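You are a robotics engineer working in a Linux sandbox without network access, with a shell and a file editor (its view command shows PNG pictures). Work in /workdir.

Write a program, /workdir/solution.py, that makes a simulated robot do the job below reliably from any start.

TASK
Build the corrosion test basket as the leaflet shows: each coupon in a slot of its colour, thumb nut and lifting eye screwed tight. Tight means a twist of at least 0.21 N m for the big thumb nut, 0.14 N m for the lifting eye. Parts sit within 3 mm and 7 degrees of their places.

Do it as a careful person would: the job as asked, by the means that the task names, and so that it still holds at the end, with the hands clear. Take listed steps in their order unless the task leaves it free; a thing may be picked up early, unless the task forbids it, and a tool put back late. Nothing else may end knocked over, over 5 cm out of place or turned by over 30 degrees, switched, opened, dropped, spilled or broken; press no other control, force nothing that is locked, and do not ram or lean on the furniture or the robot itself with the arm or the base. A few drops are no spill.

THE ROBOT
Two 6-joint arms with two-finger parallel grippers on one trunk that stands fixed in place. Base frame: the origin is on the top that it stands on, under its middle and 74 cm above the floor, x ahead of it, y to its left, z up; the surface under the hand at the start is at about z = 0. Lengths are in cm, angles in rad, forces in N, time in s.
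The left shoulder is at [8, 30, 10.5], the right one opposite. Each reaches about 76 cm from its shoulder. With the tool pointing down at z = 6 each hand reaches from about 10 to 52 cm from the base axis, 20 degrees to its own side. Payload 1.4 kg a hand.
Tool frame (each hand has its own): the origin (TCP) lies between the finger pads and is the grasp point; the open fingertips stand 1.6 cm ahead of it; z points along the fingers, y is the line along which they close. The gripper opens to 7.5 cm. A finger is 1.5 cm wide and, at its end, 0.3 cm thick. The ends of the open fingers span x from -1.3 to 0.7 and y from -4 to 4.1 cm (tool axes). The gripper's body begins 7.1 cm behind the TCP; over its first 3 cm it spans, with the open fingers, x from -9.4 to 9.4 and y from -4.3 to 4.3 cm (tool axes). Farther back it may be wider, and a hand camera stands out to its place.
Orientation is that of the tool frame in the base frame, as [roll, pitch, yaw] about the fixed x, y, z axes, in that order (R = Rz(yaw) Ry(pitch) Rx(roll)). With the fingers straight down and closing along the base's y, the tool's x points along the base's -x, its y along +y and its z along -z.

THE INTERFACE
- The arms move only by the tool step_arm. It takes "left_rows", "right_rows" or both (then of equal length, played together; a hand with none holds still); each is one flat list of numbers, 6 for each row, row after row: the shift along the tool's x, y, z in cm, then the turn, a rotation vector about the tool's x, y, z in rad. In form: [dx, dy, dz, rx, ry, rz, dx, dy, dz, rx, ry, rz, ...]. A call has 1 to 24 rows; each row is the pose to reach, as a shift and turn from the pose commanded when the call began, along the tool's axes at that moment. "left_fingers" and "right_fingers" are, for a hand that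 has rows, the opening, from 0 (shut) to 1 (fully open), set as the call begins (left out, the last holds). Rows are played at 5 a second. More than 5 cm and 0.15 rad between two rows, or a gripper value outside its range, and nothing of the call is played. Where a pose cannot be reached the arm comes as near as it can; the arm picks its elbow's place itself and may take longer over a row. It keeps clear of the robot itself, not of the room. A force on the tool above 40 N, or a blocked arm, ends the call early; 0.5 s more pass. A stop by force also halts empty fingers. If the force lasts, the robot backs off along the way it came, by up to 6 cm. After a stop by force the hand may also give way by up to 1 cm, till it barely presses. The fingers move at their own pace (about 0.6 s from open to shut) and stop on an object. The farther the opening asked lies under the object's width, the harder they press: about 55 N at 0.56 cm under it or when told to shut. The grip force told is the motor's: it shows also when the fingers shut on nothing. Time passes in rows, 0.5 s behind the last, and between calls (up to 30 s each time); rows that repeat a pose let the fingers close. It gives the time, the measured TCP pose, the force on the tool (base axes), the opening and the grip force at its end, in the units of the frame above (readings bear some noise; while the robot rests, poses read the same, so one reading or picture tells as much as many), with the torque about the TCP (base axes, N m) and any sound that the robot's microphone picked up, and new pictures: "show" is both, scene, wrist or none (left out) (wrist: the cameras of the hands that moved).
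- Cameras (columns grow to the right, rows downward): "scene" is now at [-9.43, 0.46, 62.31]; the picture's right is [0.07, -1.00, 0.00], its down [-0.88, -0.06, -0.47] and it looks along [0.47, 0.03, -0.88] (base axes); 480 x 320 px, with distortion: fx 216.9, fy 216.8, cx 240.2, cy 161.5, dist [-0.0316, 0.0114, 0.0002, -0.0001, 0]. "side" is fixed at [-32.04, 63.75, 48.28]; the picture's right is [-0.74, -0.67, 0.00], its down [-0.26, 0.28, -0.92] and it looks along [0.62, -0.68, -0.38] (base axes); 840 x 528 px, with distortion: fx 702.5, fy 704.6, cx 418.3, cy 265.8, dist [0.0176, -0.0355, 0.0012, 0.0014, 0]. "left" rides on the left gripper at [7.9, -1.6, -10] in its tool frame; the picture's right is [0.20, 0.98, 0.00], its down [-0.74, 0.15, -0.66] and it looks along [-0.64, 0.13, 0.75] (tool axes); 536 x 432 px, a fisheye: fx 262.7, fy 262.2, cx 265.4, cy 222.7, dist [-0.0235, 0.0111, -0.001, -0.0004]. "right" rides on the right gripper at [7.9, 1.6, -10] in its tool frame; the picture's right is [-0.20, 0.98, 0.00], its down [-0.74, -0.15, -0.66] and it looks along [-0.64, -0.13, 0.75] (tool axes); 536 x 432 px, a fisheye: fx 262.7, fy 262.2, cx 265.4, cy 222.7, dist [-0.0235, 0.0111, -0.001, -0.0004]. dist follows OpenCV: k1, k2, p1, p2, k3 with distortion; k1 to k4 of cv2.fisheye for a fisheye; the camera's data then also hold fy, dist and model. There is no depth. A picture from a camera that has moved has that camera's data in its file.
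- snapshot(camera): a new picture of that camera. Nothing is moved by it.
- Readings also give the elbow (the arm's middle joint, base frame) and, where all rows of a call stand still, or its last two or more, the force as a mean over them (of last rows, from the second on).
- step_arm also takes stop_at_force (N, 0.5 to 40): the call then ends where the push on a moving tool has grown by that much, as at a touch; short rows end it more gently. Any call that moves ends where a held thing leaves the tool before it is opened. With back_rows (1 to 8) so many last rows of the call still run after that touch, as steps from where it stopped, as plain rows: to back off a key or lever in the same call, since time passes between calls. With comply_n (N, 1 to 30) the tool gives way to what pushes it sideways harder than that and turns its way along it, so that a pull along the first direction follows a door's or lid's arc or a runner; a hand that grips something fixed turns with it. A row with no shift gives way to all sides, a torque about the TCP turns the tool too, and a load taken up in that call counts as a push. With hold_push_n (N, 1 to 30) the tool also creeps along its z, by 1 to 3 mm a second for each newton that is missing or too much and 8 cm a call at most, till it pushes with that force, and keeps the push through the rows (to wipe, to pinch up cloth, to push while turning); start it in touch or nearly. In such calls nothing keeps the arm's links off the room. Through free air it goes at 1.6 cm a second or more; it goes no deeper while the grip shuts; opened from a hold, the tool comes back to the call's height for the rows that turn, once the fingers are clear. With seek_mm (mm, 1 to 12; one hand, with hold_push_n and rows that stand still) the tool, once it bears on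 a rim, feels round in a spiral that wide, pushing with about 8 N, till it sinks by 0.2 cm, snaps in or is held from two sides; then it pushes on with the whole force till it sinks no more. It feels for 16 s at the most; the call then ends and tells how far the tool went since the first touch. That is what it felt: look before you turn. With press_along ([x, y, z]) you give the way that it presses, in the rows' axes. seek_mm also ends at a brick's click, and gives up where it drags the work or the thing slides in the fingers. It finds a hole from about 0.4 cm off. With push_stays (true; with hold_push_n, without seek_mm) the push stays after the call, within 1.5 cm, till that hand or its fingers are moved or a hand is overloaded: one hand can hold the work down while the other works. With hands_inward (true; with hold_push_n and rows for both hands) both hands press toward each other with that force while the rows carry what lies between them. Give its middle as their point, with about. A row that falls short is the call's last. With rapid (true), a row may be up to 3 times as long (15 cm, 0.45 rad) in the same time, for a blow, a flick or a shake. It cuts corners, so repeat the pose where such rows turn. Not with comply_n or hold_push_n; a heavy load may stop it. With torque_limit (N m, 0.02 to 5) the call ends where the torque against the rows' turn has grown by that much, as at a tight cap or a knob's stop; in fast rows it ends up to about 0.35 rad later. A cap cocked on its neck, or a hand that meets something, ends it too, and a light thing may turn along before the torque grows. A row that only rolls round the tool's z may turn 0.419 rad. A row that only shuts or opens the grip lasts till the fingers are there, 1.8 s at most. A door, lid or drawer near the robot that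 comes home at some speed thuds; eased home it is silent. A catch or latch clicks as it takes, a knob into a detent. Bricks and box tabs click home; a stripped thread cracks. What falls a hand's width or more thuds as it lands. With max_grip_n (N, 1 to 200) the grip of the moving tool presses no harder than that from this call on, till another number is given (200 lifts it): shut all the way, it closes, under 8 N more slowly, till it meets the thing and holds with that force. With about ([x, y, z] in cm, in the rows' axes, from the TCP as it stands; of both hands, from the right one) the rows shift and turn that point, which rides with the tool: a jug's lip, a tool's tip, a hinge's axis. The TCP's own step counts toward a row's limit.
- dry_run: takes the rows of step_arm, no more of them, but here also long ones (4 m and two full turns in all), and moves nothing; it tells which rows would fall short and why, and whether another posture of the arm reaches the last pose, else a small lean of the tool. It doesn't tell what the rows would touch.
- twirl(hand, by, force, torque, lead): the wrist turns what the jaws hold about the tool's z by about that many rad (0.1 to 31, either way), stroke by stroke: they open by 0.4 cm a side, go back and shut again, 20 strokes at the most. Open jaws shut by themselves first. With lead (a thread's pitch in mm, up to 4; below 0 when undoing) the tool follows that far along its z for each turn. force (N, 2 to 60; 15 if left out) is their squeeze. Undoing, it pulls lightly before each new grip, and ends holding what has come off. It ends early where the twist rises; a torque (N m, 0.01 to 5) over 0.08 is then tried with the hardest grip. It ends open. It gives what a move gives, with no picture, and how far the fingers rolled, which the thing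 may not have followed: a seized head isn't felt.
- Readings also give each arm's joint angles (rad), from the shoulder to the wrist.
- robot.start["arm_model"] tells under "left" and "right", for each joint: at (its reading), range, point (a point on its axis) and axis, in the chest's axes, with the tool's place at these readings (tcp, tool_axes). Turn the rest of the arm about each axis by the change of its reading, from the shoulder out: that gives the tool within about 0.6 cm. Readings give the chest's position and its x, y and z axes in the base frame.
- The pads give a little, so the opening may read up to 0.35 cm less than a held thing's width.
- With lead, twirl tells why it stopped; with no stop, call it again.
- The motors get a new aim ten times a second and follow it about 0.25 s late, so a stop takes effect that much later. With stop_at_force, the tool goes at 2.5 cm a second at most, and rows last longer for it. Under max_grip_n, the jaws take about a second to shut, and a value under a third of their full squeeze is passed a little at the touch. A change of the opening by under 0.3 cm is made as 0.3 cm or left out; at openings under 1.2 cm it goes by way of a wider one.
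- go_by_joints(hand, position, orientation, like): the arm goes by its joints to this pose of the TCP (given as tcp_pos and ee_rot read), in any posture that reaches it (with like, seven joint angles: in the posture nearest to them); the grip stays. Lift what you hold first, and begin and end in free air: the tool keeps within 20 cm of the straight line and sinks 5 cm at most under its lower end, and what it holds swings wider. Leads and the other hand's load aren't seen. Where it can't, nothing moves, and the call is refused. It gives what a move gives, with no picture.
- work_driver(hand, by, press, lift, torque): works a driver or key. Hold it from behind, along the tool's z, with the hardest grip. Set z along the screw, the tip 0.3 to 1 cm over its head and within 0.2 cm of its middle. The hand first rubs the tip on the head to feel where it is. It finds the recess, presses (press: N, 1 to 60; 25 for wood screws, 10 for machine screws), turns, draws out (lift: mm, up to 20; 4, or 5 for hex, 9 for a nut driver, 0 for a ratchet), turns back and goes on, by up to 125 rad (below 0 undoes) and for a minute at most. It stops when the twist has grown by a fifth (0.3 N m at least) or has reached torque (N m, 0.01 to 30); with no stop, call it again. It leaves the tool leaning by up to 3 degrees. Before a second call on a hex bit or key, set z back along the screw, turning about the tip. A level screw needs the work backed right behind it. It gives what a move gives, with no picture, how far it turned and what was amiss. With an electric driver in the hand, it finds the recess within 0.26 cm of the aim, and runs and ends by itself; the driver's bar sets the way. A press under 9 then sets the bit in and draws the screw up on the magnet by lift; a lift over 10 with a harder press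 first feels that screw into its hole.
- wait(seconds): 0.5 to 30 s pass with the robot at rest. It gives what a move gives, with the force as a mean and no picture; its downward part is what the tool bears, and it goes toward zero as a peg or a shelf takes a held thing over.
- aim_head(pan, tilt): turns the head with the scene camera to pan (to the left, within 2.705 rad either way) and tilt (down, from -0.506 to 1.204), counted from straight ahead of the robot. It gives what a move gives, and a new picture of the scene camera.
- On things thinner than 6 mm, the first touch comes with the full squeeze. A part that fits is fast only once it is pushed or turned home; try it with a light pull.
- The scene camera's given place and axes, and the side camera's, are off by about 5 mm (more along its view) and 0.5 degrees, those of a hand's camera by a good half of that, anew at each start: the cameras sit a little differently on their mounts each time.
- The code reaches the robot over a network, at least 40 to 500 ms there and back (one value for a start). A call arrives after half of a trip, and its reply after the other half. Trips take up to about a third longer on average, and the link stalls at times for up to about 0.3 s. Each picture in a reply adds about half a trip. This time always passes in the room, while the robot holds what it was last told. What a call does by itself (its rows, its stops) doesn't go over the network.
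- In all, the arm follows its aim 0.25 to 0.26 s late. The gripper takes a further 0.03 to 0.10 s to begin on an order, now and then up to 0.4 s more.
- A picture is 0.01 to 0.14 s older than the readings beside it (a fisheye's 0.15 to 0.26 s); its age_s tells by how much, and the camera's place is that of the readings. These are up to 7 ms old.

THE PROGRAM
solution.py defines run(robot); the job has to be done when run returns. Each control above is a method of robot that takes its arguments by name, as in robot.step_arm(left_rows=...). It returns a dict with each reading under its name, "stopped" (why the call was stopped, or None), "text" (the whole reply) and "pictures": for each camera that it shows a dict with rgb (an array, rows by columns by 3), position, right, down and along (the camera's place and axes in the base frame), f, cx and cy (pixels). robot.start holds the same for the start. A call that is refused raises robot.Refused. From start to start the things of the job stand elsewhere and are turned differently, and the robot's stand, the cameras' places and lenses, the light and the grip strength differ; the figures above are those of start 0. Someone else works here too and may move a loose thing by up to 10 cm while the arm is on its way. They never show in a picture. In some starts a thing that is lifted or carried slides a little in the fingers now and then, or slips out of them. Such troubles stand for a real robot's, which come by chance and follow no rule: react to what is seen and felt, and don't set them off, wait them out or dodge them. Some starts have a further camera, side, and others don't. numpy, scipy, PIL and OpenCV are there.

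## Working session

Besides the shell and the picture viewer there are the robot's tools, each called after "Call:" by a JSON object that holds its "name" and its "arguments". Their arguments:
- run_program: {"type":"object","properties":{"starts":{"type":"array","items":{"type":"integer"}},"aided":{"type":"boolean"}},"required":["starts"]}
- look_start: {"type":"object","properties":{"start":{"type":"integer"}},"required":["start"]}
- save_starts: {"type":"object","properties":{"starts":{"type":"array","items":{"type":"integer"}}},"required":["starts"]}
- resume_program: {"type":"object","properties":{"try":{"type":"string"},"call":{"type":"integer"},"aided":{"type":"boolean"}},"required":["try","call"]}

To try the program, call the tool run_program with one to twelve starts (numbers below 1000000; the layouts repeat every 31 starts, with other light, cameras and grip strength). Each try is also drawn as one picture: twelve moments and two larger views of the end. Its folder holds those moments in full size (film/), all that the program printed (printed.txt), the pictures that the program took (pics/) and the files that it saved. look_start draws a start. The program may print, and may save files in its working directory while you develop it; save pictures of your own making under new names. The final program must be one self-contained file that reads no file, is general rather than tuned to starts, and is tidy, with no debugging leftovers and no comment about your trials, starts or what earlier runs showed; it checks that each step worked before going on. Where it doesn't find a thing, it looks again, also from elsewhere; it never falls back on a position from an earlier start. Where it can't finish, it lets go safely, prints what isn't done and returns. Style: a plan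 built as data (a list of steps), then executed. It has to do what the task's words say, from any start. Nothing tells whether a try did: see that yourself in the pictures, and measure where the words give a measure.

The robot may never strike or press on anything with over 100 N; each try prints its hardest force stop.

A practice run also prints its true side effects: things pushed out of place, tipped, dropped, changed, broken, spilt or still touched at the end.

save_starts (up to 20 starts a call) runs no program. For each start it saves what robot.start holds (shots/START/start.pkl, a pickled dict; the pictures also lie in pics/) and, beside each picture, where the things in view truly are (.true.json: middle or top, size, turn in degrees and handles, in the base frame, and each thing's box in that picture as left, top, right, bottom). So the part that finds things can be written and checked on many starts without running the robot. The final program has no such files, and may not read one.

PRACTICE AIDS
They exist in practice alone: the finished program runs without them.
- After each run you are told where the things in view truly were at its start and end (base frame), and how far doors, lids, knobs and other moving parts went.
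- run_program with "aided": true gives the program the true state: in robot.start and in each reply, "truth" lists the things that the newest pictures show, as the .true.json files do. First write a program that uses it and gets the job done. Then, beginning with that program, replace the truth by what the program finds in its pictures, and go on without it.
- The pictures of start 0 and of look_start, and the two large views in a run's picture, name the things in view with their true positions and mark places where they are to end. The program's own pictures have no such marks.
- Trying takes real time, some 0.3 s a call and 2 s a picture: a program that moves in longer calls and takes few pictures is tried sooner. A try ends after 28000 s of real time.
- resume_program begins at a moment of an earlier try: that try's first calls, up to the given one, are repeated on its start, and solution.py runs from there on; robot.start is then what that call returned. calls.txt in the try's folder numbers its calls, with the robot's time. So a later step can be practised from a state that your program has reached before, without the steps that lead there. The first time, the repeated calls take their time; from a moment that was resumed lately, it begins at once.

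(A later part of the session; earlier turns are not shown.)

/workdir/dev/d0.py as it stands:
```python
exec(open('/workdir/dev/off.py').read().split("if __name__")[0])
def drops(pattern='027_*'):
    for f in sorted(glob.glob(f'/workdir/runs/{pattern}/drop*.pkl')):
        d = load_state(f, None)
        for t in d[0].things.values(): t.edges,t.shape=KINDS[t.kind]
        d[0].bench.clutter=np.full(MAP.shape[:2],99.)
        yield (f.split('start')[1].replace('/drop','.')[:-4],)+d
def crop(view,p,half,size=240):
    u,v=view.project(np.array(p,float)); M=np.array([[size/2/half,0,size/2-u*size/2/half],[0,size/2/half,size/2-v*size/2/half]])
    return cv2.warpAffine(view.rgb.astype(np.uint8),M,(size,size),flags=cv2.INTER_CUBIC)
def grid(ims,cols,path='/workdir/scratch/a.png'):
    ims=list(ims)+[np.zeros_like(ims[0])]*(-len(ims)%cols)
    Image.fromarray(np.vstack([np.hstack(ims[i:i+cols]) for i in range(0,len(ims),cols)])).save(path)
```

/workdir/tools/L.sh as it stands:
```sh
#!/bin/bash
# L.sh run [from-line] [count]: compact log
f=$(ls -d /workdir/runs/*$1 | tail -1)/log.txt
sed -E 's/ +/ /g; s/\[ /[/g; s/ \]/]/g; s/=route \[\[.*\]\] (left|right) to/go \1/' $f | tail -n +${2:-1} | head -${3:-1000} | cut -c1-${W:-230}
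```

```bash
cd /workdir; W=170 tools/L.sh 029_start66 1 5000 | grep -a -v "None | stops so far" | awk '/STATE [0-9]* 18/{f=1} f' | grep -a -v "go \(left\|right\)" | awk '{n=substr($1,2)+0} n>=604' | grep -a "=see\|fit[0-9]\|TROUB" | cut -c1-170 | head -70; W=170 tools/L.sh 029_start66 1 5000 | grep -a -v "None | stops so far" | awk '{n=substr($1,2)+0} n>=765 && n<779' | grep -a -v "fit[0-9]"; cat tools/fits.py
```

```text
[605 1192.8] fit304 in_hand_eye share 0.10 n 6 moved [-0.19 -0. -0.04 -0.02 -0.2 0.01]
[605 1192.8] fit305 in_hand_eye share 0.08 n 5 moved [-0.14 -0. -0.03 0.02 -0.18 0.]
[605 1192.8] fit306 in_hand_eye share 0.20 n 11 moved [0.05 0.06 0.01 -0.07 0.36 0.27]
[605 1192.8] fit307 in_hand_eye share 0.62 n 36 moved [0.11 0.03 0.1 0.12 3.3 -0.71]
[605 1192.8] fit308 in_hand_eye share 0.62 n 36 moved [-0.08 0.03 0.08 0.13 3.3 -0.72]
[605 1192.8] fit309 in_hand_eye share 0.59 n 34 moved [-0.05 0.04 0.02 0.21 2.22 -0.1]
[605 1192.8] ...=see True left eye est [24.64 0.05 16.24] yaw 53.0 tilt 3.7 inhand [3.13 -0. 1.27] TRUE [25.7, 0.2, 18.6] z0 16.2 yaw 57.0 tilt 1
[605 1192.8] fit310 sight_foot share 0.91 n 64 moved [-0.18 0.05 -0.04 0.68 0.9 -0.01]
[605 1192.8] ...=see True left foot est [23.87 0.24 0.11] yaw 53.2 tilt 0.9 TRUE [24.8, 0.6, 7.4] z0 0.0 yaw 54.0 tilt 0
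[610 1200.7] fit311 in_hand_eye share 0.14 n 8 moved [-0.42 -0.02 -0.05 -0.01 -0.02 -0.01]
[610 1200.7] fit312 in_hand_eye share 0.05 n 3 moved [0.08 0.04 -0. -0.05 0.06 0.01]
[610 1200.7] fit313 in_hand_eye share 0.19 n 10 moved [-0.04 0.06 0.02 0.04 1.13 0.37]
[610 1200.7] fit314 in_hand_eye share 0.68 n 39 moved [0.03 -0. -0.02 0.05 1.31 -0.51]
[610 1200.7] fit315 in_hand_eye share 0.67 n 38 moved [-0.02 -0. -0.02 0.06 1.34 -0.52]
[610 1200.7] fit316 in_hand_eye share 0.66 n 38 moved [-0.03 0.01 0. 0.2 2.44 0.19]
[610 1200.7] ...=see True left eye est [24.4 0.33 16.34] yaw 53.4 tilt 2.0 inhand [3.17 -0.03 1.18] TRUE [25.2, 0.4, 18.8] z0 16.4 yaw 58.0 tilt 4
[610 1200.7] fit317 sight_foot share 0.91 n 61 moved [-0.13 0.29 0.07 0.71 0.65 -0.]
[610 1200.7] ...=see True left foot est [24.04 0.27 0.06] yaw 53.2 tilt 0.8 TRUE [24.8, 0.6, 7.4] z0 0.0 yaw 54.0 tilt 0
[666 1305.1] TROUBLE the eye does not go into its place
[669 1308.1] fit318 in_hand_eye share 0.12 n 7 moved [-0.43 0.01 -0.08 -0.03 -0.14 0.12]
[669 1308.1] fit319 in_hand_eye share 0.08 n 5 moved [-0.16 -0.03 -0.02 0.04 -0.25 -0.01]
[669 1308.1] fit320 in_hand_eye share 0.24 n 13 moved [0.02 0.03 -0.02 -0.27 -0.52 -0.12]
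[669 1308.1] fit321 in_hand_eye share 0.64 n 37 moved [-0. 0.01 0.01 -0.13 1.81 0.05]
[669 1308.1] fit322 in_hand_eye share 0.64 n 37 moved [-0.05 0.01 0.01 -0.13 1.83 0.05]
[669 1308.1] fit323 in_hand_eye share 0.62 n 36 moved [-0.03 0.01 -0.05 -0.06 1.48 0.18]
[669 1308.1] ...=see True left eye est [24.62 0.35 16.6] yaw 53.5 tilt 2.4 inhand [3.17 -0.02 1.09] TRUE [25.3, 0.5, 19.1] z0 16.6 yaw 58.0 tilt 3
[669 1308.1] fit324 sight_foot share 0.89 n 57 moved [-0.09 0.2 0.05 0.66 0.57 0.]
[669 1308.1] ...=see True left foot est [24.1 0.27 0.05] yaw 53.1 tilt 0.8 TRUE [24.8, 0.6, 7.4] z0 0.0 yaw 54.0 tilt 0
[674 1316.1] fit325 in_hand_eye share 0.12 n 7 moved [-0.24 -0.12 -0.02 0.1 -0.26 -0.05]
[674 1316.1] fit326 in_hand_eye share 0.07 n 4 moved [-0.16 -0.04 -0.02 0.06 -0.29 -0.02]
[674 1316.1] fit327 in_hand_eye share 0.17 n 9 moved [0.08 0.03 0.01 -0.08 -0.4 0.01]
[674 1316.1] fit328 in_hand_eye share 0.69 n 40 moved [0.02 -0. -0.03 -0.08 0.7 -0.3]
[674 1316.1] fit329 in_hand_eye share 0.71 n 41 moved [-0.02 -0. -0.03 -0.08 0.73 -0.31]
[674 1316.1] fit330 in_hand_eye share 0.52 n 30 moved [-0.01 0.02 0.04 0.08 2.02 -0.12]
[674 1316.1] ...=see True left eye est [24.74 0.4 16.32] yaw 53.0 tilt 1.5 inhand [3.19 -0.04 1.03] TRUE [25.4, 0.5, 18.9] z0 16.4 yaw 57.0 tilt 4
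[674 1316.1] fit331 sight_foot share 0.83 n 55 moved [-0.14 0.55 0.06 0.61 0.58 -0.01]
[674 1316.1] ...=see True left foot est [24.14 0.24 0.06] yaw 53.1 tilt 0.8 TRUE [24.8, 0.6, 7.4] z0 0.0 yaw 54.0 tilt 0
[726 1412.0] TROUBLE the eye does not go into its place
[729 1418.3] fit332 in_hand_eye share 0.07 n 4 moved [0.15 -0.02 0.04 0.02 0.1 -0.04]
[729 1418.3] fit333 in_hand_eye share 0.16 n 9 moved [-0.27 0.03 -0.07 -0.05 -0.23 0.01]
[729 1418.3] fit334 in_hand_eye share 0.25 n 14 moved [0.05 0.02 0.01 -0.03 -0.34 0.27]
[729 1418.3] fit335 in_hand_eye share 0.63 n 36 moved [-0.02 -0.02 0.05 0.05 1.05 0.42]
[729 1418.3] fit336 in_hand_eye share 0.63 n 36 moved [-0.06 -0.02 0.05 0.05 1.13 0.42]
[729 1418.3] fit337 in_hand_eye share 0.63 n 36 moved [-0.02 -0.02 0.05 0.05 1.05 0.42]
[729 1418.3] ...=see True left eye est [24.72 0.32 16.48] yaw -7.1 tilt 1.5 inhand [3.17 -0.04 1.02] TRUE [24.9, 0.5, 19.0] z0 16.6 yaw -3.0 tilt 3
[729 1418.3] fit338 sight_foot share 0.91 n 58 moved [-0.24 -0. 0.02 0.34 0.87 -0.01]
[729 1418.3] ...=see True left foot est [24.44 0. 0.02] yaw 53.1 tilt 0.7 TRUE [24.8, 0.6, 7.4] z0 0.0 yaw 54.0 tilt 0
[736 1430.9] fit339 in_hand_eye share 0.07 n 4 moved [0.2 -0.04 0.05 -0.01 -0.13 -0.03]
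[736 1430.9] fit340 in_hand_eye share 0.08 n 5 moved [0.01 0.02 0.01 -0. 0.23 0.13]
[736 1430.9] fit341 in_hand_eye share 0.24 n 13 moved [-0.02 -0.01 -0.01 0.1 0.11 0.03]
[736 1430.9] fit342 in_hand_eye share 0.59 n 33 moved [0. -0.01 0. -0.08 0.07 0.16]
[736 1430.9] fit343 in_hand_eye share 0.59 n 33 moved [0. -0.01 0. -0.08 0.07 0.16]
[736 1430.9] fit344 in_hand_eye share 0.61 n 33 moved [-0.06 -0.01 0.04 -0.04 0.84 0.11]
[736 1430.9] ...=see True left eye est [24.96 0.1 16.45] yaw -6.8 tilt 0.5 inhand [3.17 -0.03 1.01] TRUE [25.0, 0.3, 19.0] z0 16.5 yaw -2.0 tilt 4
[736 1430.9] fit345 sight_foot share 0.86 n 55 moved [-0.09 0.13 0. 0.24 0.78 -0.01]
[736 1430.9] ...=see True left foot est [24.51 0.06 0.] yaw 53.0 tilt 0.7 TRUE [24.8, 0.6, 7.4] z0 0.0 yaw 54.0 tilt 0
[778 1506.8] fit346 sight_foot share 0.75 n 51 moved [0.5 0.5 -0.06 0.6 -0.04 0.02]
[778 1506.8] ..=see True left foot est [24.47 0.12 -0.04] yaw 53.0 tilt 0.5 TRUE [24.8, 0.6, 7.4] z0 0.0 yaw 54.0 tilt 0
[778 1506.8] fit347 refine_eye share 0.08 n 5 moved [-0.12 0.02 0.05 -0.43 -1.24 -0.35]
[778 1506.8] fit348 refine_eye share 0.42 n 25 moved [-0.01 0.02 0.05 0.23 0.87 -1.59]
[778 1506.8] fit349 refine_eye share 0.05 n 3 moved [-0.01 -0. -0.01 0.02 -0.08 0.04]
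[778 1506.8] fit350 refine_eye share 0.47 n 27 moved [-0.05 -0.03 0.03 1. -0.03 0.44]
[778 1506.8] .=see True left eye est [24.56 0.03 14.06] yaw -7.0 tilt 0.5 local [-0. 0. 14.1 -0. -0. -60.] TRUE [24.8, 0.6, 16.5] z0 14.1 yaw -2.0 tilt 0
[783 1525.5] fit351 sight_foot share 0.75 n 84 moved [0. 0.06 -0.01 0.57 -0.28 0.27]
[783 1525.5] .=see True right foot est [24.29 0.06 -0.01] yaw 53.3 tilt 0.6 TRUE [24.8, 0.6, 7.4] z0 0.0 yaw 54.0 tilt 0
[850 1651.3] fit352 sight_foot share 0.88 n 122 moved [0.14 0.14 -0.32 0.09 -0.32 -2.51]
[850 1651.3] ..=see True right foot est [24.3 -0.04 0.08] yaw 50.5 tilt 0.3 TRUE [24.8, 0.6, 7.4] z0 0.0 yaw 51.0 tilt 0
[850 1651.3] fit353 refine_eye share 0.17 n 12 moved [-0.04 -0.01 -0.03 0.64 -0. 0.92]
[850 1651.3] fit354 refine_eye share 0.38 n 27 moved [-0.05 -0.03 -0.02 0.01 0.08 1.56]
[850 1651.3] fit355 refine_eye share 0.12 n 9 moved [0.01 0.02 0.04 0.01 0.15 1.11]
[766 1488.5] ..=settle None miss [-0. 0.01 0.01] rot [-0.01 0.02 0.18] droop [3 6 -6 -1 0 -2]
[767 1490.8] ..=push_to 0.88 to -0.30 rel [0.23 -0.1 0.58 -0.81 -2.17 -0.13] F [-0.1 -1. 1.5]
[768 1492.4] ..=push_to 0.06 to 1.50 rel [-0. 0.06 1.56 -0.14 -0.18 -0.03] F [-0.5 -0.6 -0.4]
[769 1494.0] ..=settle None miss [-0.04 -0.02 -0.11] rot [0.04 0.16 -0.15] droop [3 6 -6 -1 0 -2]
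[770 1496.1] ..=push_to 0.78 to -0.30 rel [0.02 -0.1 0.48 -0.76 -2.14 -0.59] F [-1.2 0.9 1.2]
[771 1497.6] ..=push_to 0.01 to 1.50 rel [-0.09 0.05 1.51 0.03 0.02 -0.1] F [-0.4 -1.3 -0.6]
[772 1498.9] ..=settle None miss [-0.01 -0.03 0.02] rot [-0.07 -0.05 0.09] droop [3 6 -6 -1 0 -2]
[773 1501.2] ..=push_to 0.11 to -0.30 rel [0.17 -0.11 -0.19 -0. 0.19 0.47] F [-0.4 -2.6 0.9]
[774 1502.6] ..=push_to 0.25 to -0.45 rel [0.19 -0.1 -0.2 -0.09 0.18 0.48] F [0.3 -2.4 1.1]
[774 1502.6] .let_go eye
[776 1504.8] ..=fingers None tcp [24.89 1.54 17.18] lean 94 gap 3.98 F [-1.1 0.8 0.] lag [3 5 -4 11 1 -7]
[778 1506.8] ..=see True left foot est [24.47 0.12 -0.04] yaw 53.0 tilt 0.5 TRUE [24.8, 0.6, 7.4] z0 0.0 yaw 54.0 tilt 0
[778 1506.8] .=see True left eye est [24.56 0.03 14.06] yaw -7.0 tilt 0.5 local [-0. 0. 14.1 -0. -0. -60.] TRUE [24.8, 0.6, 16.5] z0 14.1 yaw -2.0 tilt 0
[778 1506.8] STATE 778 19 screw eye
[778 1506.8] screw <screw eye>
[778 1506.8] .go left [8.27 61.97 24.86] lean 28
import sys,glob
from PIL import Image
run=sorted(glob.glob(f'/workdir/runs/*{sys.argv[1]}*'))[-1]; ids=[]
for a in sys.argv[2:]:
    ids+=list(range(int(a.split('-')[0]),int(a.split('-')[-1])+1))
import os
ims=[Image.open(f'{run}/fits/{i:03d}.jpg') for i in ids if os.path.exists(f'{run}/fits/{i:03d}.jpg')]
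S=400 if len(ims)>6 else 520; cols=4 if len(ims)>6 else 3
for i in ims: i.thumbnail((S,S))
rows=[ims[k:k+cols] for k in range(0,len(ims),cols)]
W=Image.new('RGB',(max(sum(i.width for i in r) for r in rows),sum(max(i.height for i in r) for r in rows))); y=0
for r in rows:
    x=0
    for i in r: W.paste(i,(x,y)); x+=i.width
    y+=max(i.height for i in r)
W.save('/workdir/scratch/a.png')
```

```bash
cd /workdir; python3 tools/fits.py 029_start66 314 317 328 331 342 345; sed -n 1,148p src/e1_parts.py
```

```text
# ---------------------------------------------------------------- the parts
# Each part has its origin in the middle of its underside, z up.

REDDER, BLUER, PALER = (0.7, -0.7, 0), (-0.7, 0, 0.7), (1.2, 0, -0.9)
AXIS = np.zeros(3)
ROD_TOP = 14.8
SLOT_RADIUS, HOLE_RADIUS, PIN = 3.6, 4.6, polar(4.2, -PI / 2)
HOLE_ANGLES = (90 * DEG, 210 * DEG, 330 * DEG)
EYE_RING = 3.03


def finger_edges(gap):
    edges = []
    for side in (1, -1):
        corners = (FINGER_OUTLINE + [0, gap / 2, 0]) * [1, side, 1]
        for i, (count, trim) in enumerate(((8, 0.4), (7, 0.3), (1, 0), (3, 0.25), (10, 0.4))):
            edges.append(line(corners[i], corners[i + 1], None, count, trim))
    return np.concatenate(edges)


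def hand_solids(gap):
    hulls = [ConvexHull((np.array(piece) + [0, gap / 2, 0]) * [1, side, 1]).equations * [1, 1, 1, -1]
             for piece in FINGER_PIECES for side in (1, -1)]
    return hulls + [block((-10, -6, -20), (1.2, 6, -6.6))]


def unhidden(eye, edges, *solids):
    edges = np.concatenate(edges)
    return edges[~hidden(eye, edges[:, :3], solids, 0.0)]


def rod_edges(eye):
    return np.r_[flanks(eye, AXIS, 0.4, 1.8, 11.5, None, 16), flanks(eye, AXIS, 0.365, 12.0, ROD_TOP - 0.1, None, 10),
                 near_arc(eye, (0, 0, ROD_TOP), 0.34, None, 4, 0.55, far=True)]


def foot_edges(eye):
    pin = [flanks(eye, PIN, 0.28, 1.5, 3.0, REDDER, 4), near_arc(eye, PIN + 1.5 * UP, 0.28, REDDER, 3, 0.6),
           near_arc(eye, PIN + 3.0 * UP, 0.26, REDDER, 4, 0.6, far=True)]
    plate = unhidden(eye, [ring((0, 0, 1.5), 5.985, RED, 60)] + pin, prism(0.55, 1.6, ROD_TOP))
    return np.r_[plate, rod_edges(eye)]


def carrier_marks():
    z, inner, outer, half = 1.82, 2.446, 4.76, 0.73
    mark = np.concatenate(
        [line((inner, -half, z), (outer, -half, z), dark(BLUE)), line((outer, half, z), (inner, half, z), dark(BLUE))]
        + [line((x, a, z), (x, b, z), dark(BLUE), 1) for x, a, b in
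           ((outer, -half, -0.3), (outer, 0.3, half), (inner, half, 0.3), (inner, -0.3, -half))])
    return np.concatenate([placed(at(0, 0, 0, i * PI / 3), mark) for i in range(6)]
                          + [ring(polar(HOLE_RADIUS, a, z), 0.894, dark(GREY), 16) for a in HOLE_ANGLES]
                          + [ring(PIN + z * UP, 0.755, REDDER, 20), ring((0, 0, 1.8), 5.6, RED, 48)])


CARRIER_MARKS = carrier_marks()


def carrier_edges(eye):
    return np.r_[unhidden(eye, [CARRIER_MARKS], prism(1.3, 1.8, 3.65)), ring((0, 0, 3.6), 0.45, dark(GREY), 12)]


def keeper_edges(eye):
    """From low down it is not seen against the bench, and its holes do not show."""
    low = eye[2] < 0.6 * norm(eye[:2])
    plate = [ring((0, 0, 0.8), 5.6, None if low else RED, 48)]
    if low:
        hub = [flanks(eye, AXIS, 1.19, 0.9, 2.4, None, 8), near_arc(eye, 0.8 * UP, 1.19, None, 12)]
    else:
        plate += [ring(polar(HOLE_RADIUS, a, 0.8), 0.4, dark(GREY), 12) for a in HOLE_ANGLES]
        hub = [ring((0, 0, 2.4), 0.45, dark(GREY), 12), near_arc(eye, (0, 0, 2.4), 1.19, GREY, 6)]
    return np.concatenate([unhidden(eye, plate, prism(1.3, 0.8, 2.45))] + hub)


def tube_edges(eye, radius, height, mix, bore):
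    if eye[2] < 0:
        return placed(end_for_end(height), tube_edges(apply(end_for_end(height), eye), radius, height, mix, bore))
    side = np.r_[flanks(eye, AXIS, radius, 0, height, mix, max(1, int(2.5 * height))), near_arc(eye, 0.04 * UP, radius, mix, 10)]
    if eye[2] < height:
        return np.r_[side, near_arc(eye, height * UP, radius, dark(mix), 10)]
    return np.r_[side, near_arc(eye, height * UP, radius, mix, 14, far=True),
                 near_arc(eye, height * UP, radius, GREY, 10), ring(height * UP, bore, dark(GREY), 10)]


def sleeve_edges(eye):
    return tube_edges(eye, 0.89, 3.98, BLUER, 0.47)


def nut_edges(eye):
    return tube_edges(eye, 1.57, 1.29, dark(BLUE), 0.425)


def washer_edges(eye):
    return np.r_[ring(0.5 * UP, 1.24, GREY, 24), ring(0.5 * UP, 0.5, dark(GREY), 12)]


def guard_edges(eye):
    return np.r_[flanks(eye, AXIS, 0.5, 0.15, 7.0, None, 14), near_arc(eye, 0.05 * UP, 0.45, None, 5, 0.6),
                 near_arc(eye, 7.05 * UP, 0.5, GREY, 5), near_arc(eye, 8.05 * UP, 0.15, None, 1, 0.1, far=True)]


def lying_guard_edges(eye):
    """The lit part of a guard rod that lies, with the tip that tells one end from the other."""
    side, below = np.cross(UP, eye) / norm(eye[:2]), eye[2] < 0
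    tip = [r * side + z * UP for r, z in ((0.25, 7.3), (0.23, 7.75), (0.08, 8.2), (-0.08, 8.2), (-0.23, 7.75), (-0.25, 7.3))]
    return np.concatenate([flanks(eye, AXIS, 0.43, 0.15, 7.0, GREY, 12),
                           near_arc(eye, AXIS, 0.43, dark(GREY) if below else GREY, 6, 0.6, far=below)]
                          + [line(a, b, GREY, 2, 0.05) for a, b in zip(tip, tip[1:])])


def coupon_edges(eye):
    """The edges of the coupon's outline."""
    half, centre = np.array([0.99, 0.145, 3.5]), 3.5 * UP
    facing = lambda axis, sign: sign * (eye - centre)[axis] > half[axis]
    edges = []
    for along, a, b in ((0, 1, 2), (1, 2, 0), (2, 0, 1)):
        for sa in (1, -1):
            for sb in (1, -1):
                if facing(a, sa) != facing(b, sb):
                    middle, run = centre.copy(), np.eye(3)[along] * half[along]
                    middle[[a, b]] += sa * half[a], sb * half[b]
                    edges.append(line(middle - run, middle + run, None, (8, 6, 14)[along], (0.2, 0.1, 0.2)[along]))
    return np.concatenate(edges)


def eye_edges(eye):
    """The collar's outline, and the ring's: a hoop of round bar in the xz plane."""
    a = np.arange(28) * 2 * PI / 28
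    radial, along = np.c_[np.cos(a), 0 * a, np.sin(a)], np.c_[-np.sin(a), 0 * a, np.cos(a)]
    core = EYE_RING * UP + 1.22 * radial
    outward = np.cross(along, eye - core)
    outward /= np.linalg.norm(outward, axis=1, keepdims=True)
    hoop = np.r_[edge_rows(core + 0.33 * outward, along, PALER), edge_rows(core - 0.33 * outward, -along, PALER)]
    face = block((-1.5, -0.35, 1.6), (1.5, 0.35, 2.4))
    collar = [flanks(eye, AXIS, 1.0, 0, 1.6, PALER, 6), near_arc(eye, AXIS, 1.0, PALER, 10, far=eye[2] < 0)]
    if eye[2] < 0:
        collar[1][:, 3:6] *= -1
    return np.r_[unhidden(eye, [hoop], prism(1.15, -0.1, 1.9)), unhidden(eye, collar, face)]


def rack_edges(eye):
    corners = [(-12.8, -5.5, 1.8), (12.8, -5.5, 1.8), (12.8, 5.5, 1.8), (-12.8, 5.5, 1.8)]
    return np.concatenate([line(corners[i], corners[(i + 1) % 4], RED, count, 0.4)
                           for i, count in enumerate((40, 20, 40, 20))])


def cylinder(radius, low, high, x=0.0, y=0.0):
    """A block of a part's shape: middle x and y, half length, half width, corner radius, bottom and top."""
    return x, y, 0, 0, radius, low, high
```

View /workdir/scratch/a.png

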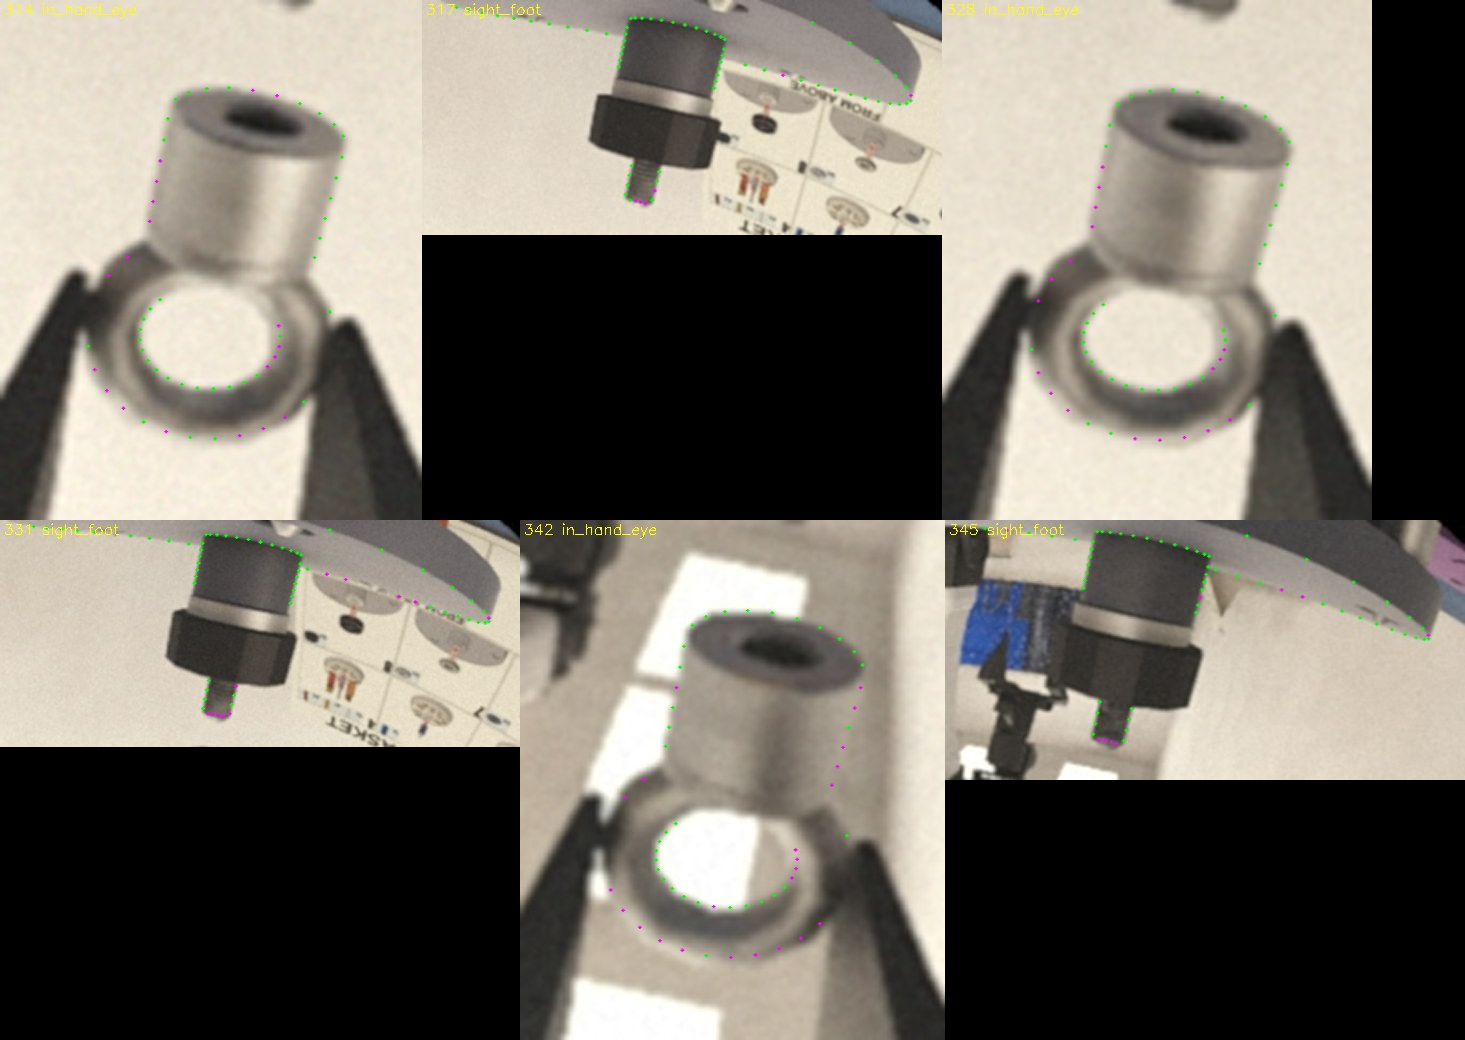

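```bash
cd /workdir; python3 - <<'EOF'
import json
j=json.load(open('/workdir/shots/0/pics/000_scene.true.json')) if __import__('os').path.exists('/workdir/shots/0/pics/000_scene.true.json') else None
import glob
print(glob.glob('/workdir/shots/0/*'),glob.glob('/workdir/shots/0/pics/*')[:6])
for t in (j if isinstance(j,list) else j.get('things',j)):
    if 'eye' in str(t)[:60] or 'nut' in str(t)[:60] or 'sleeve' in str(t)[:60]: print(t)
EOF
grep -a -h "=see .* eye est.*inhand" runs/02[5-9]_start*/log.txt | sed -E 's/ +/ /g' | cut -c1-150; sed -n 60,162p src/c_vision.py; cat dev/d2.py
```

```text
['/workdir/shots/0/start.pkl', '/workdir/shots/0/pics'] ['/workdir/shots/0/pics/000_scene.png', '/workdir/shots/0/pics/000_left.json', '/workdir/shots/0/pics/000_left.png', '/workdir/shots/0/pics/000_side.true.json', '/workdir/shots/0/pics/000_scene.json', '/workdir/shots/0/pics/000_scene.true.json']
{'name': 'spacer sleeve', 'centre': [23.6, -25.2, 2.0], 'size': [1.8, 1.8, 4.0], 'yaw': 103.0, 'tilt': 0, 'foot_top_z': [0.0, 4.0], 'box': [322, 157, 332, 167]}
{'name': 'big thumb nut', 'centre': [39.6, -28.3, 0.7], 'size': [3.2, 3.2, 1.3], 'yaw': 125.0, 'tilt': 0, 'foot_top_z': [0.0, 1.3], 'box': [324, 120, 334, 130]}
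{'name': 'lifting eye', 'centre': [28.5, 1.8, 0.8], 'size': [3.5, 2.1, 4.8], 'yaw': -168.0, 'tilt': 104, 'foot_top_z': [-0.7, 2.4], 'box': [235, 141, 249, 151]}
[ 491 982.3] ...=see True left eye est [31.84 -0.36 4.08] yaw 150.2 tilt 103.1 inhand [-0.8 0.01 1.28] TRUE [31.6, 1.4, 3.5] z0 1.9 yaw 150.0 tilt 103
[ 507 1010.2] ...=see True left eye est [31.85 -0.47 4.37] yaw 150.0 tilt 102.3 inhand [-0.86 0.02 0.62] TRUE [31.7, 1.2, 3.7] z0 2.0 yaw 148.0 tilt 1
[ 523 1045.4] ...=see True left eye est [19.02 1.59 16.01] yaw -2.6 tilt 1.6 inhand [3.24 0.04 1.23] TRUE [17.6, 1.1, 18.5] z0 16.1 yaw 2.0 tilt 0
[ 525 1047.5] ...=see True left eye est [16.03 1.54 16.32] yaw -2.8 tilt 2.3 inhand [3.25 0.03 1.17] TRUE [14.7, 1.1, 18.9] z0 16.4 yaw 2.0 tilt 1
[ 527 1050.2] ...=see True left eye est [18.38 7.12 16.14] yaw -2.5 tilt 2.9 inhand [3.25 0.03 1.16] TRUE [17.0, 6.7, 18.9] z0 16.5 yaw 2.0 tilt 1
[ 529 1052.8] ...=see True left eye est [18.72 1.52 16.08] yaw -3.0 tilt 1.0 inhand [3.25 0.03 1.14] TRUE [17.5, 1.2, 18.6] z0 16.2 yaw 1.0 tilt 2
[ 531 1055.0] ...=see True left eye est [15.8 1.45 17.73] yaw -3.0 tilt 1.0 inhand [3.26 0.01 1.1 ] TRUE [14.5, 1.0, 20.3] z0 17.8 yaw 1.0 tilt 2
[ 533 1057.7] ...=see True left eye est [23.81 1.54 15.9 ] yaw -2.2 tilt 1.2 inhand [3.27 0.02 1.08] TRUE [22.5, 1.1, 18.5] z0 16.0 yaw 2.0 tilt 2
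[ 535 1060.0] ...=see True left eye est [19.08 1.59 16.47] yaw -3.1 tilt 0.8 inhand [ 3.3 -0.02 1. ] TRUE [17.8, 1.1, 19.1] z0 16.6 yaw 1.0 tilt 3
[ 537 1062.2] ...=see True left eye est [15.89 1.8 17.46] yaw -3.0 tilt 2.4 inhand [ 3.32 -0.04 0.92] TRUE [14.6, 1.2, 20.0] z0 17.6 yaw 1.0 tilt 3
[ 539 1064.9] ...=see True left eye est [23.88 1.69 16.12] yaw -2.5 tilt 2.5 inhand [ 3.33 -0.04 0.89] TRUE [22.5, 1.0, 18.8] z0 16.3 yaw 1.0 tilt 3
[ 541 1067.2] ...=see True left eye est [19.01 1.37 16.69] yaw -2.8 tilt 0.8 inhand [ 3.34 -0.04 0.87] TRUE [17.6, 0.9, 19.3] z0 16.8 yaw 1.0 tilt 6
[ 543 1069.4] ...=see True left eye est [15.75 1.56 17.48] yaw -3.0 tilt 0.8 inhand [ 3.35 -0.05 0.84] TRUE [14.4, 1.0, 20.1] z0 17.6 yaw 1.0 tilt 5
[ 545 1072.1] ...=see True left eye est [23.8 1.48 16.28] yaw -2.5 tilt 1.1 inhand [ 3.34 -0.05 0.85] TRUE [22.4, 0.9, 18.9] z0 16.5 yaw 1.0 tilt 5
[ 547 1074.4] ...=see True left eye est [19.01 1.58 16.48] yaw -3.3 tilt 0.3 inhand [ 3.35 -0.05 0.84] TRUE [17.7, 1.1, 19.1] z0 16.6 yaw 0.0 tilt 5
[ 549 1076.6] ...=see True left eye est [15.87 1.64 16.43] yaw -3.0 tilt 0.4 inhand [ 3.35 -0.05 0.83] TRUE [14.5, 1.1, 19.1] z0 16.5 yaw 1.0 tilt 5
[ 551 1079.3] ...=see True left eye est [23.7 1.4 16.17] yaw -2.7 tilt 0.9 inhand [ 3.35 -0.05 0.84] TRUE [22.4, 0.8, 18.8] z0 16.3 yaw 1.0 tilt 5
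[ 495 968.8] ...=see True right eye est [15.64 1.6 16.44] yaw -157.7 tilt 0.9 inhand [ 3.07 -0.01 1.15] TRUE [16.4, 1.6, 19.1] z0 16.6 yaw -158.0 tilt
[ 502 980.3] ...=see True right eye est [15.38 1.87 16.16] yaw -157.9 tilt 1.2 inhand [3.1 0. 1.05] TRUE [16.1, 2.0, 18.8] z0 16.3 yaw -158.0 tilt 2
[ 548 1049.8] ...=see True right eye est [19.13 1.9 16.03] yaw 127.6 tilt 1.6 inhand [ 3.04 -0. 1.05] TRUE [18.9, 1.8, 18.5] z0 16.1 yaw 127.0 tilt 1
[ 484 951.5] ...=see True left eye est [18.65 0.87 16.55] yaw 53.4 tilt 2.4 inhand [ 2.75 -0.03 1.08] TRUE [17.9, 0.5, 18.8] z0 16.3 yaw 51.0 tilt 3
[ 486 953.7] ...=see True left eye est [16.94 3.14 18.03] yaw 53.4 tilt 3.1 inhand [ 2.76 -0.03 1.01] TRUE [16.2, 2.7, 20.3] z0 17.8 yaw 51.0 tilt 2
[ 508 995.3] ...=see True left eye est [16.25 0.18 16.19] yaw 48.4 tilt 2.5 inhand [3.1 0.02 1.1 ] TRUE [17.0, 0.2, 18.6] z0 16.1 yaw 47.0 tilt 3
[ 515 1006.6] ...=see True left eye est [15.83 0.24 16.42] yaw 48.1 tilt 1.8 inhand [3.11 0.01 0.98] TRUE [16.5, 0.2, 18.9] z0 16.5 yaw 47.0 tilt 2
[ 515 1003.0] ...=see True left eye est [ 9.87 -7.47 5. ] yaw 90.1 tilt 105.1 inhand [-0.86 -0.02 1.46] TRUE [12.7, -7.0, 4.1] z0 2.4 yaw 91.0 tilt 10
[ 532 1041.3] ...=see True left eye est [22.2 4.33 15.85] yaw -5.6 tilt 1.5 inhand [3.24 0.06 1.43] TRUE [22.5, 5.0, 18.5] z0 16.0 yaw 0.0 tilt 1
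[ 432 838.8] ...=see True left eye est [15.35 -6.89 16.32] yaw 10.7 tilt 1.1 inhand [3.04 0.03 1.85] TRUE [14.2, -7.0, 18.6] z0 16.1 yaw 13.0 tilt 1
[ 438 847.3] ...=see True left eye est [14.89 -6.63 16.37] yaw 10.4 tilt 0.7 inhand [3.02 0.04 1.9 ] TRUE [13.5, -6.7, 18.6] z0 16.2 yaw 12.0 tilt 1
[ 567 1107.4] ...=see False right eye est [24.76 0.19 16.12] yaw 173.1 tilt 0.4 inhand [3.07 0. 0.77] TRUE [25.3, 1.4, 18.5] z0 16.0 yaw 175.0 tilt 3
[ 569 1110.1] ...=see True right eye est [21.93 1.24 17.86] yaw 173.9 tilt 2.6 inhand [3.03 0.17 0.83] TRUE [22.6, 2.3, 20.2] z0 17.7 yaw 176.0 tilt 3
[ 571 1113.1] ...=see True right eye est [27.97 -0.06 16.36] yaw 173.5 tilt 4.4 inhand [3.01 0.2 0.81] TRUE [28.6, 1.1, 18.8] z0 16.3 yaw 175.0 tilt 3
[ 605 1192.8] ...=see True left eye est [24.64 0.05 16.24] yaw 53.0 tilt 3.7 inhand [ 3.13 -0. 1.27] TRUE [25.7, 0.2, 18.6] z0 16.2 yaw 57.0 tilt 1
[ 610 1200.7] ...=see True left eye est [24.4 0.33 16.34] yaw 53.4 tilt 2.0 inhand [ 3.17 -0.03 1.18] TRUE [25.2, 0.4, 18.8] z0 16.4 yaw 58.0 tilt 4
[ 669 1308.1] ...=see True left eye est [24.62 0.35 16.6 ] yaw 53.5 tilt 2.4 inhand [ 3.17 -0.02 1.09] TRUE [25.3, 0.5, 19.1] z0 16.6 yaw 58.0 tilt 3
[ 674 1316.1] ...=see True left eye est [24.74 0.4 16.32] yaw 53.0 tilt 1.5 inhand [ 3.19 -0.04 1.03] TRUE [25.4, 0.5, 18.9] z0 16.4 yaw 57.0 tilt 4
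[ 729 1418.3] ...=see True left eye est [24.72 0.32 16.48] yaw -7.1 tilt 1.5 inhand [ 3.17 -0.04 1.02] TRUE [24.9, 0.5, 19.0] z0 16.6 yaw -3.0 tilt 3
[ 736 1430.9] ...=see True left eye est [24.96 0.1 16.45] yaw -6.8 tilt 0.5 inhand [ 3.17 -0.03 1.01] TRUE [25.0, 0.3, 19.0] z0 16.5 yaw -2.0 tilt 4
[ 572 1113.0] ...=see True right eye est [10.95 -8.61 4.32] yaw 30.1 tilt 102.8 inhand [-0.7 0.02 1.32] TRUE [12.3, -10.7, 3.6] z0 2.0 yaw 29.0 tilt 1
[ 587 1146.5] ...=see True right eye est [18.58 2.35 16.23] yaw -156.1 tilt 0.6 inhand [3.11 0.01 1.66] TRUE [18.8, 2.4, 18.6] z0 16.2 yaw -153.0 tilt
[ 594 1158.3] ...=see True right eye est [18.38 2.41 16.4 ] yaw -156.1 tilt 1.4 inhand [3.13 0.01 1.59] TRUE [18.4, 2.4, 18.8] z0 16.3 yaw -153.0 tilt
[ 539 1020.1] ...=see True right eye est [16.41 5.07 16.13] yaw -154.2 tilt 0.7 inhand [2.87 0.05 1.6 ] TRUE [17.5, 5.3, 18.7] z0 16.3 yaw -153.0 tilt
[ 545 1028.6] ...=see True right eye est [16.1 5.1 16.13] yaw -154.1 tilt 0.9 inhand [2.87 0.04 1.53] TRUE [17.0, 5.4, 18.7] z0 16.2 yaw -153.0 tilt 2
[ 508 992.5] ...=see True left eye est [13.6 -3.86 4.56] yaw -179.8 tilt 102.7 inhand [-0.86 0. 1.03] TRUE [14.3, -1.5, 3.9] z0 2.3 yaw -179.0 tilt 10
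[ 527 1040.9] ...=see True right eye est [27.81 2.92 16.28] yaw 131.8 tilt 1.5 inhand [3.09 0.04 1.13] TRUE [28.2, 3.3, 18.5] z0 16.0 yaw 130.0 tilt 1
[ 433 834.8] ...=see True right eye est [26.94 21.24 16.61] yaw 122.3 tilt 0.4 inhand [ 2.88 -0.04 1.85] TRUE [27.0, 21.6, 18.4] z0 16.0 yaw 122.0 til
[ 439 843.2] ...=see False right eye est [26.83 21.05 15.75] yaw 122.3 tilt 1.0 inhand [ 2.88 -0.04 1.85] TRUE [26.4, 21.1, 18.0] z0 15.6 yaw 121.0 ti
[ 466 986.1] ...=see False left eye est [14.12 6.05 4.1 ] yaw 89.9 tilt 103.1 inhand [0.86 0. 1.46] TRUE [16.3, 5.9, 4.0] z0 2.2 yaw 98.0 tilt 103
[ 483 1022.9] ...=see False left eye est [24.35 -5.19 16.15] yaw -18.1 tilt 0.4 inhand [ 2.89 -0. 1.61] TRUE [23.7, -5.5, 18.5] z0 16.1 yaw -24.0 tilt
[ 506 1003.9] ...=see True right eye est [23.6 -2.37 16.51] yaw -174.8 tilt 0.8 inhand [ 3.15 -0.06 0.94] TRUE [23.5, -3.2, 19.0] z0 16.6 yaw -174.0 t
[ 474 1008.6] ...=see True left eye est [10.18 -8.64 4.83] yaw 120.5 tilt 104.0 inhand [-0.81 0. 0.83] TRUE [10.7, -7.6, 3.8] z0 2.2 yaw 118.0 tilt 10
[ 492 1048.8] ...=see True left eye est [27.05 12.88 15.75] yaw 14.9 tilt 2.0 inhand [ 3.21 -0.02 1.83] TRUE [26.0, 12.5, 18.3] z0 15.8 yaw 18.0 tilt 
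    return tuple(-m for m in mix)


def ring(centre, radius, mix=None, count=24, span=(0, 2 * PI)):
    a = span[0] + (np.arange(count) + 0.5) / count * (span[1] - span[0])
    c, s, o = np.cos(a), np.sin(a), np.zeros(count)
    return edge_rows(np.asarray(centre) + radius * np.c_[c, s, o], np.c_[-s, c, o], mix)


def line(a, b, mix=None, count=6, trim=0.12):
    a, b = np.asarray(a, float), np.asarray(b, float)
    length = norm(b - a)
    along = np.linspace(trim, length - trim, count) if count > 1 else np.array([length / 2])
    way = (b - a) / length
    return edge_rows(a + along[:, None] * way, np.tile(way, (count, 1)), mix)


def flanks(eye, centre, radius, low, high, mix=None, count=8):
    """The two outlines of an upright cylinder seen from eye."""
    to_eye = eye[:2] - centre[:2]
    if norm(to_eye) < 1.3 * radius:
        return np.zeros((0, 10))
    facing, half = np.arctan2(to_eye[1], to_eye[0]), np.arccos(radius / norm(to_eye))
    right, left = (np.r_[centre[:2], 0] + polar(radius, facing + s * half) for s in (1, -1))
    return np.r_[line(right + low * UP, right + high * UP, mix, count),
                 line(left + high * UP, left + low * UP, mix, count)]


def near_arc(eye, centre, radius, mix=None, count=16, share=0.9, far=False):
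    """The part of a level circle that faces the eye (or faces away)."""
    to_eye = eye[:2] - np.asarray(centre)[:2]
    if norm(to_eye) < 1.15 * radius:
        return ring(centre, radius, mix, count) if far else np.zeros((0, 10))
    facing, half = np.arctan2(to_eye[1], to_eye[0]), np.arccos(radius / norm(to_eye))
    if far:
        facing, half = facing + PI, PI - half
    return ring(centre, radius, mix, count, (facing - share * half, facing + share * half))


def placed(T, edges):
    out = edges.copy()
    out[:, :3] = apply(T, edges[:, :3])
    out[:, 3:6] = edges[:, 3:6] @ T[:3, :3].T
    return out


# A solid is convex: rows (normal, offset) of the planes that bound it.

def prism(radius, low, high, x=0.0, y=0.0, sides=16):
    normals = np.array([polar(1, 2 * PI * i / sides) for i in range(sides)])
    return np.r_[np.c_[normals, normals @ [x, y, 0] + radius], [[0, 0, 1, high], [0, 0, -1, -low]]]


def block(low, high):
    return np.r_[np.c_[np.eye(3), high], np.c_[-np.eye(3), -np.asarray(low, float)]]


def solid_at(T, solid):
    normals = solid[:, :3] @ T[:3, :3].T
    return np.c_[normals, solid[:, 3] + normals @ T[:3, 3]]


def hidden(eye, points, solids, margin):
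    """Which points lie behind one of the solids, each grown by margin."""
    rays, out = points - eye, np.zeros(len(points), bool)
    for solid in solids:
        slope = rays @ solid[:, :3].T
        slope[np.abs(slope) < 1e-9] = 1e-9
        hit = (solid[:, 3] + margin - solid[:, :3] @ eye) / slope
        enter = np.where(slope < 0, hit, 0).max(1)
        leave = np.where(slope > 0, hit, 1).min(1)
        out |= np.maximum(enter, 0) < np.minimum(leave, 1)
    return out


GLOW = 0.13  # pixels by which the bright side of an edge spreads
SLOPE_KERNEL = np.array([[-0.03, -0.14, -0.33, -0.30, 0, 0.30, 0.33, 0.14, 0.03]], np.float32)


def find_edges(view, edges, reach):
    """Looks across each edge (in camera axes) for a step in the picture.

    Returns the edge's pixel, its outward normal, the step's offset along that normal, and the step's height."""
    uv = view.pixels(edges[:, :3])
    along = view.pixels(edges[:, :3] + 0.01 * edges[:, 3:6]) - uv
    along /= np.maximum(np.linalg.norm(along, axis=1, keepdims=True), 1e-9)
    normal = np.c_[-along[:, 1], along[:, 0]]
    offsets = np.arange(-np.ceil(reach) - 2.5, np.ceil(reach) + 2.6, 0.5)
    across = uv[:, None] + offsets[:, None] * normal[:, None]
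    colours = sum(view.sample(across + side * along[:, None]) for side in (-0.8, 0, 0.8)) / 3
    slopes = -cv2.filter2D(colours, -1, SLOPE_KERNEL, borderType=cv2.BORDER_REPLICATE)
    height = np.where(edges[:, 9:] > 0, np.sqrt((slopes ** 2).mean(2)), np.einsum("nkc,nc->nk", slopes, edges[:, 6:9]))
    left, middle, right = height[:, :-2], height[:, 1:-1], height[:, 2:]
    offsets = offsets[1:-1]
    merit = np.where((middle >= left) & (middle > right) & (np.abs(offsets) <= reach), np.maximum(middle, 0), 0)
    merit = np.sqrt(merit) * np.exp(-0.5 * (offsets / reach) ** 2)
    rows, best = np.arange(len(uv)), merit.argmax(1)
    a, b, c = left[rows, best], middle[rows, best], right[rows, best]
    offset = offsets[best] + 0.25 * np.clip((c - a) / np.maximum(2 * b - a - c, 1e-6), -1, 1)
    offset -= GLOW * np.sign(slopes[rows, best + 1].sum(1))
    return uv, normal, offset, np.where((merit[rows, best] > 0) & view.inside(uv), b, 0)


exec(open('/workdir/dev/d0.py').read())
for run,n in [a.split(':') for a in sys.argv[1:]]:
    eyes,arm,view,thing=case(run,n); print(run,n); eyes.see(arm,view,thing)
```

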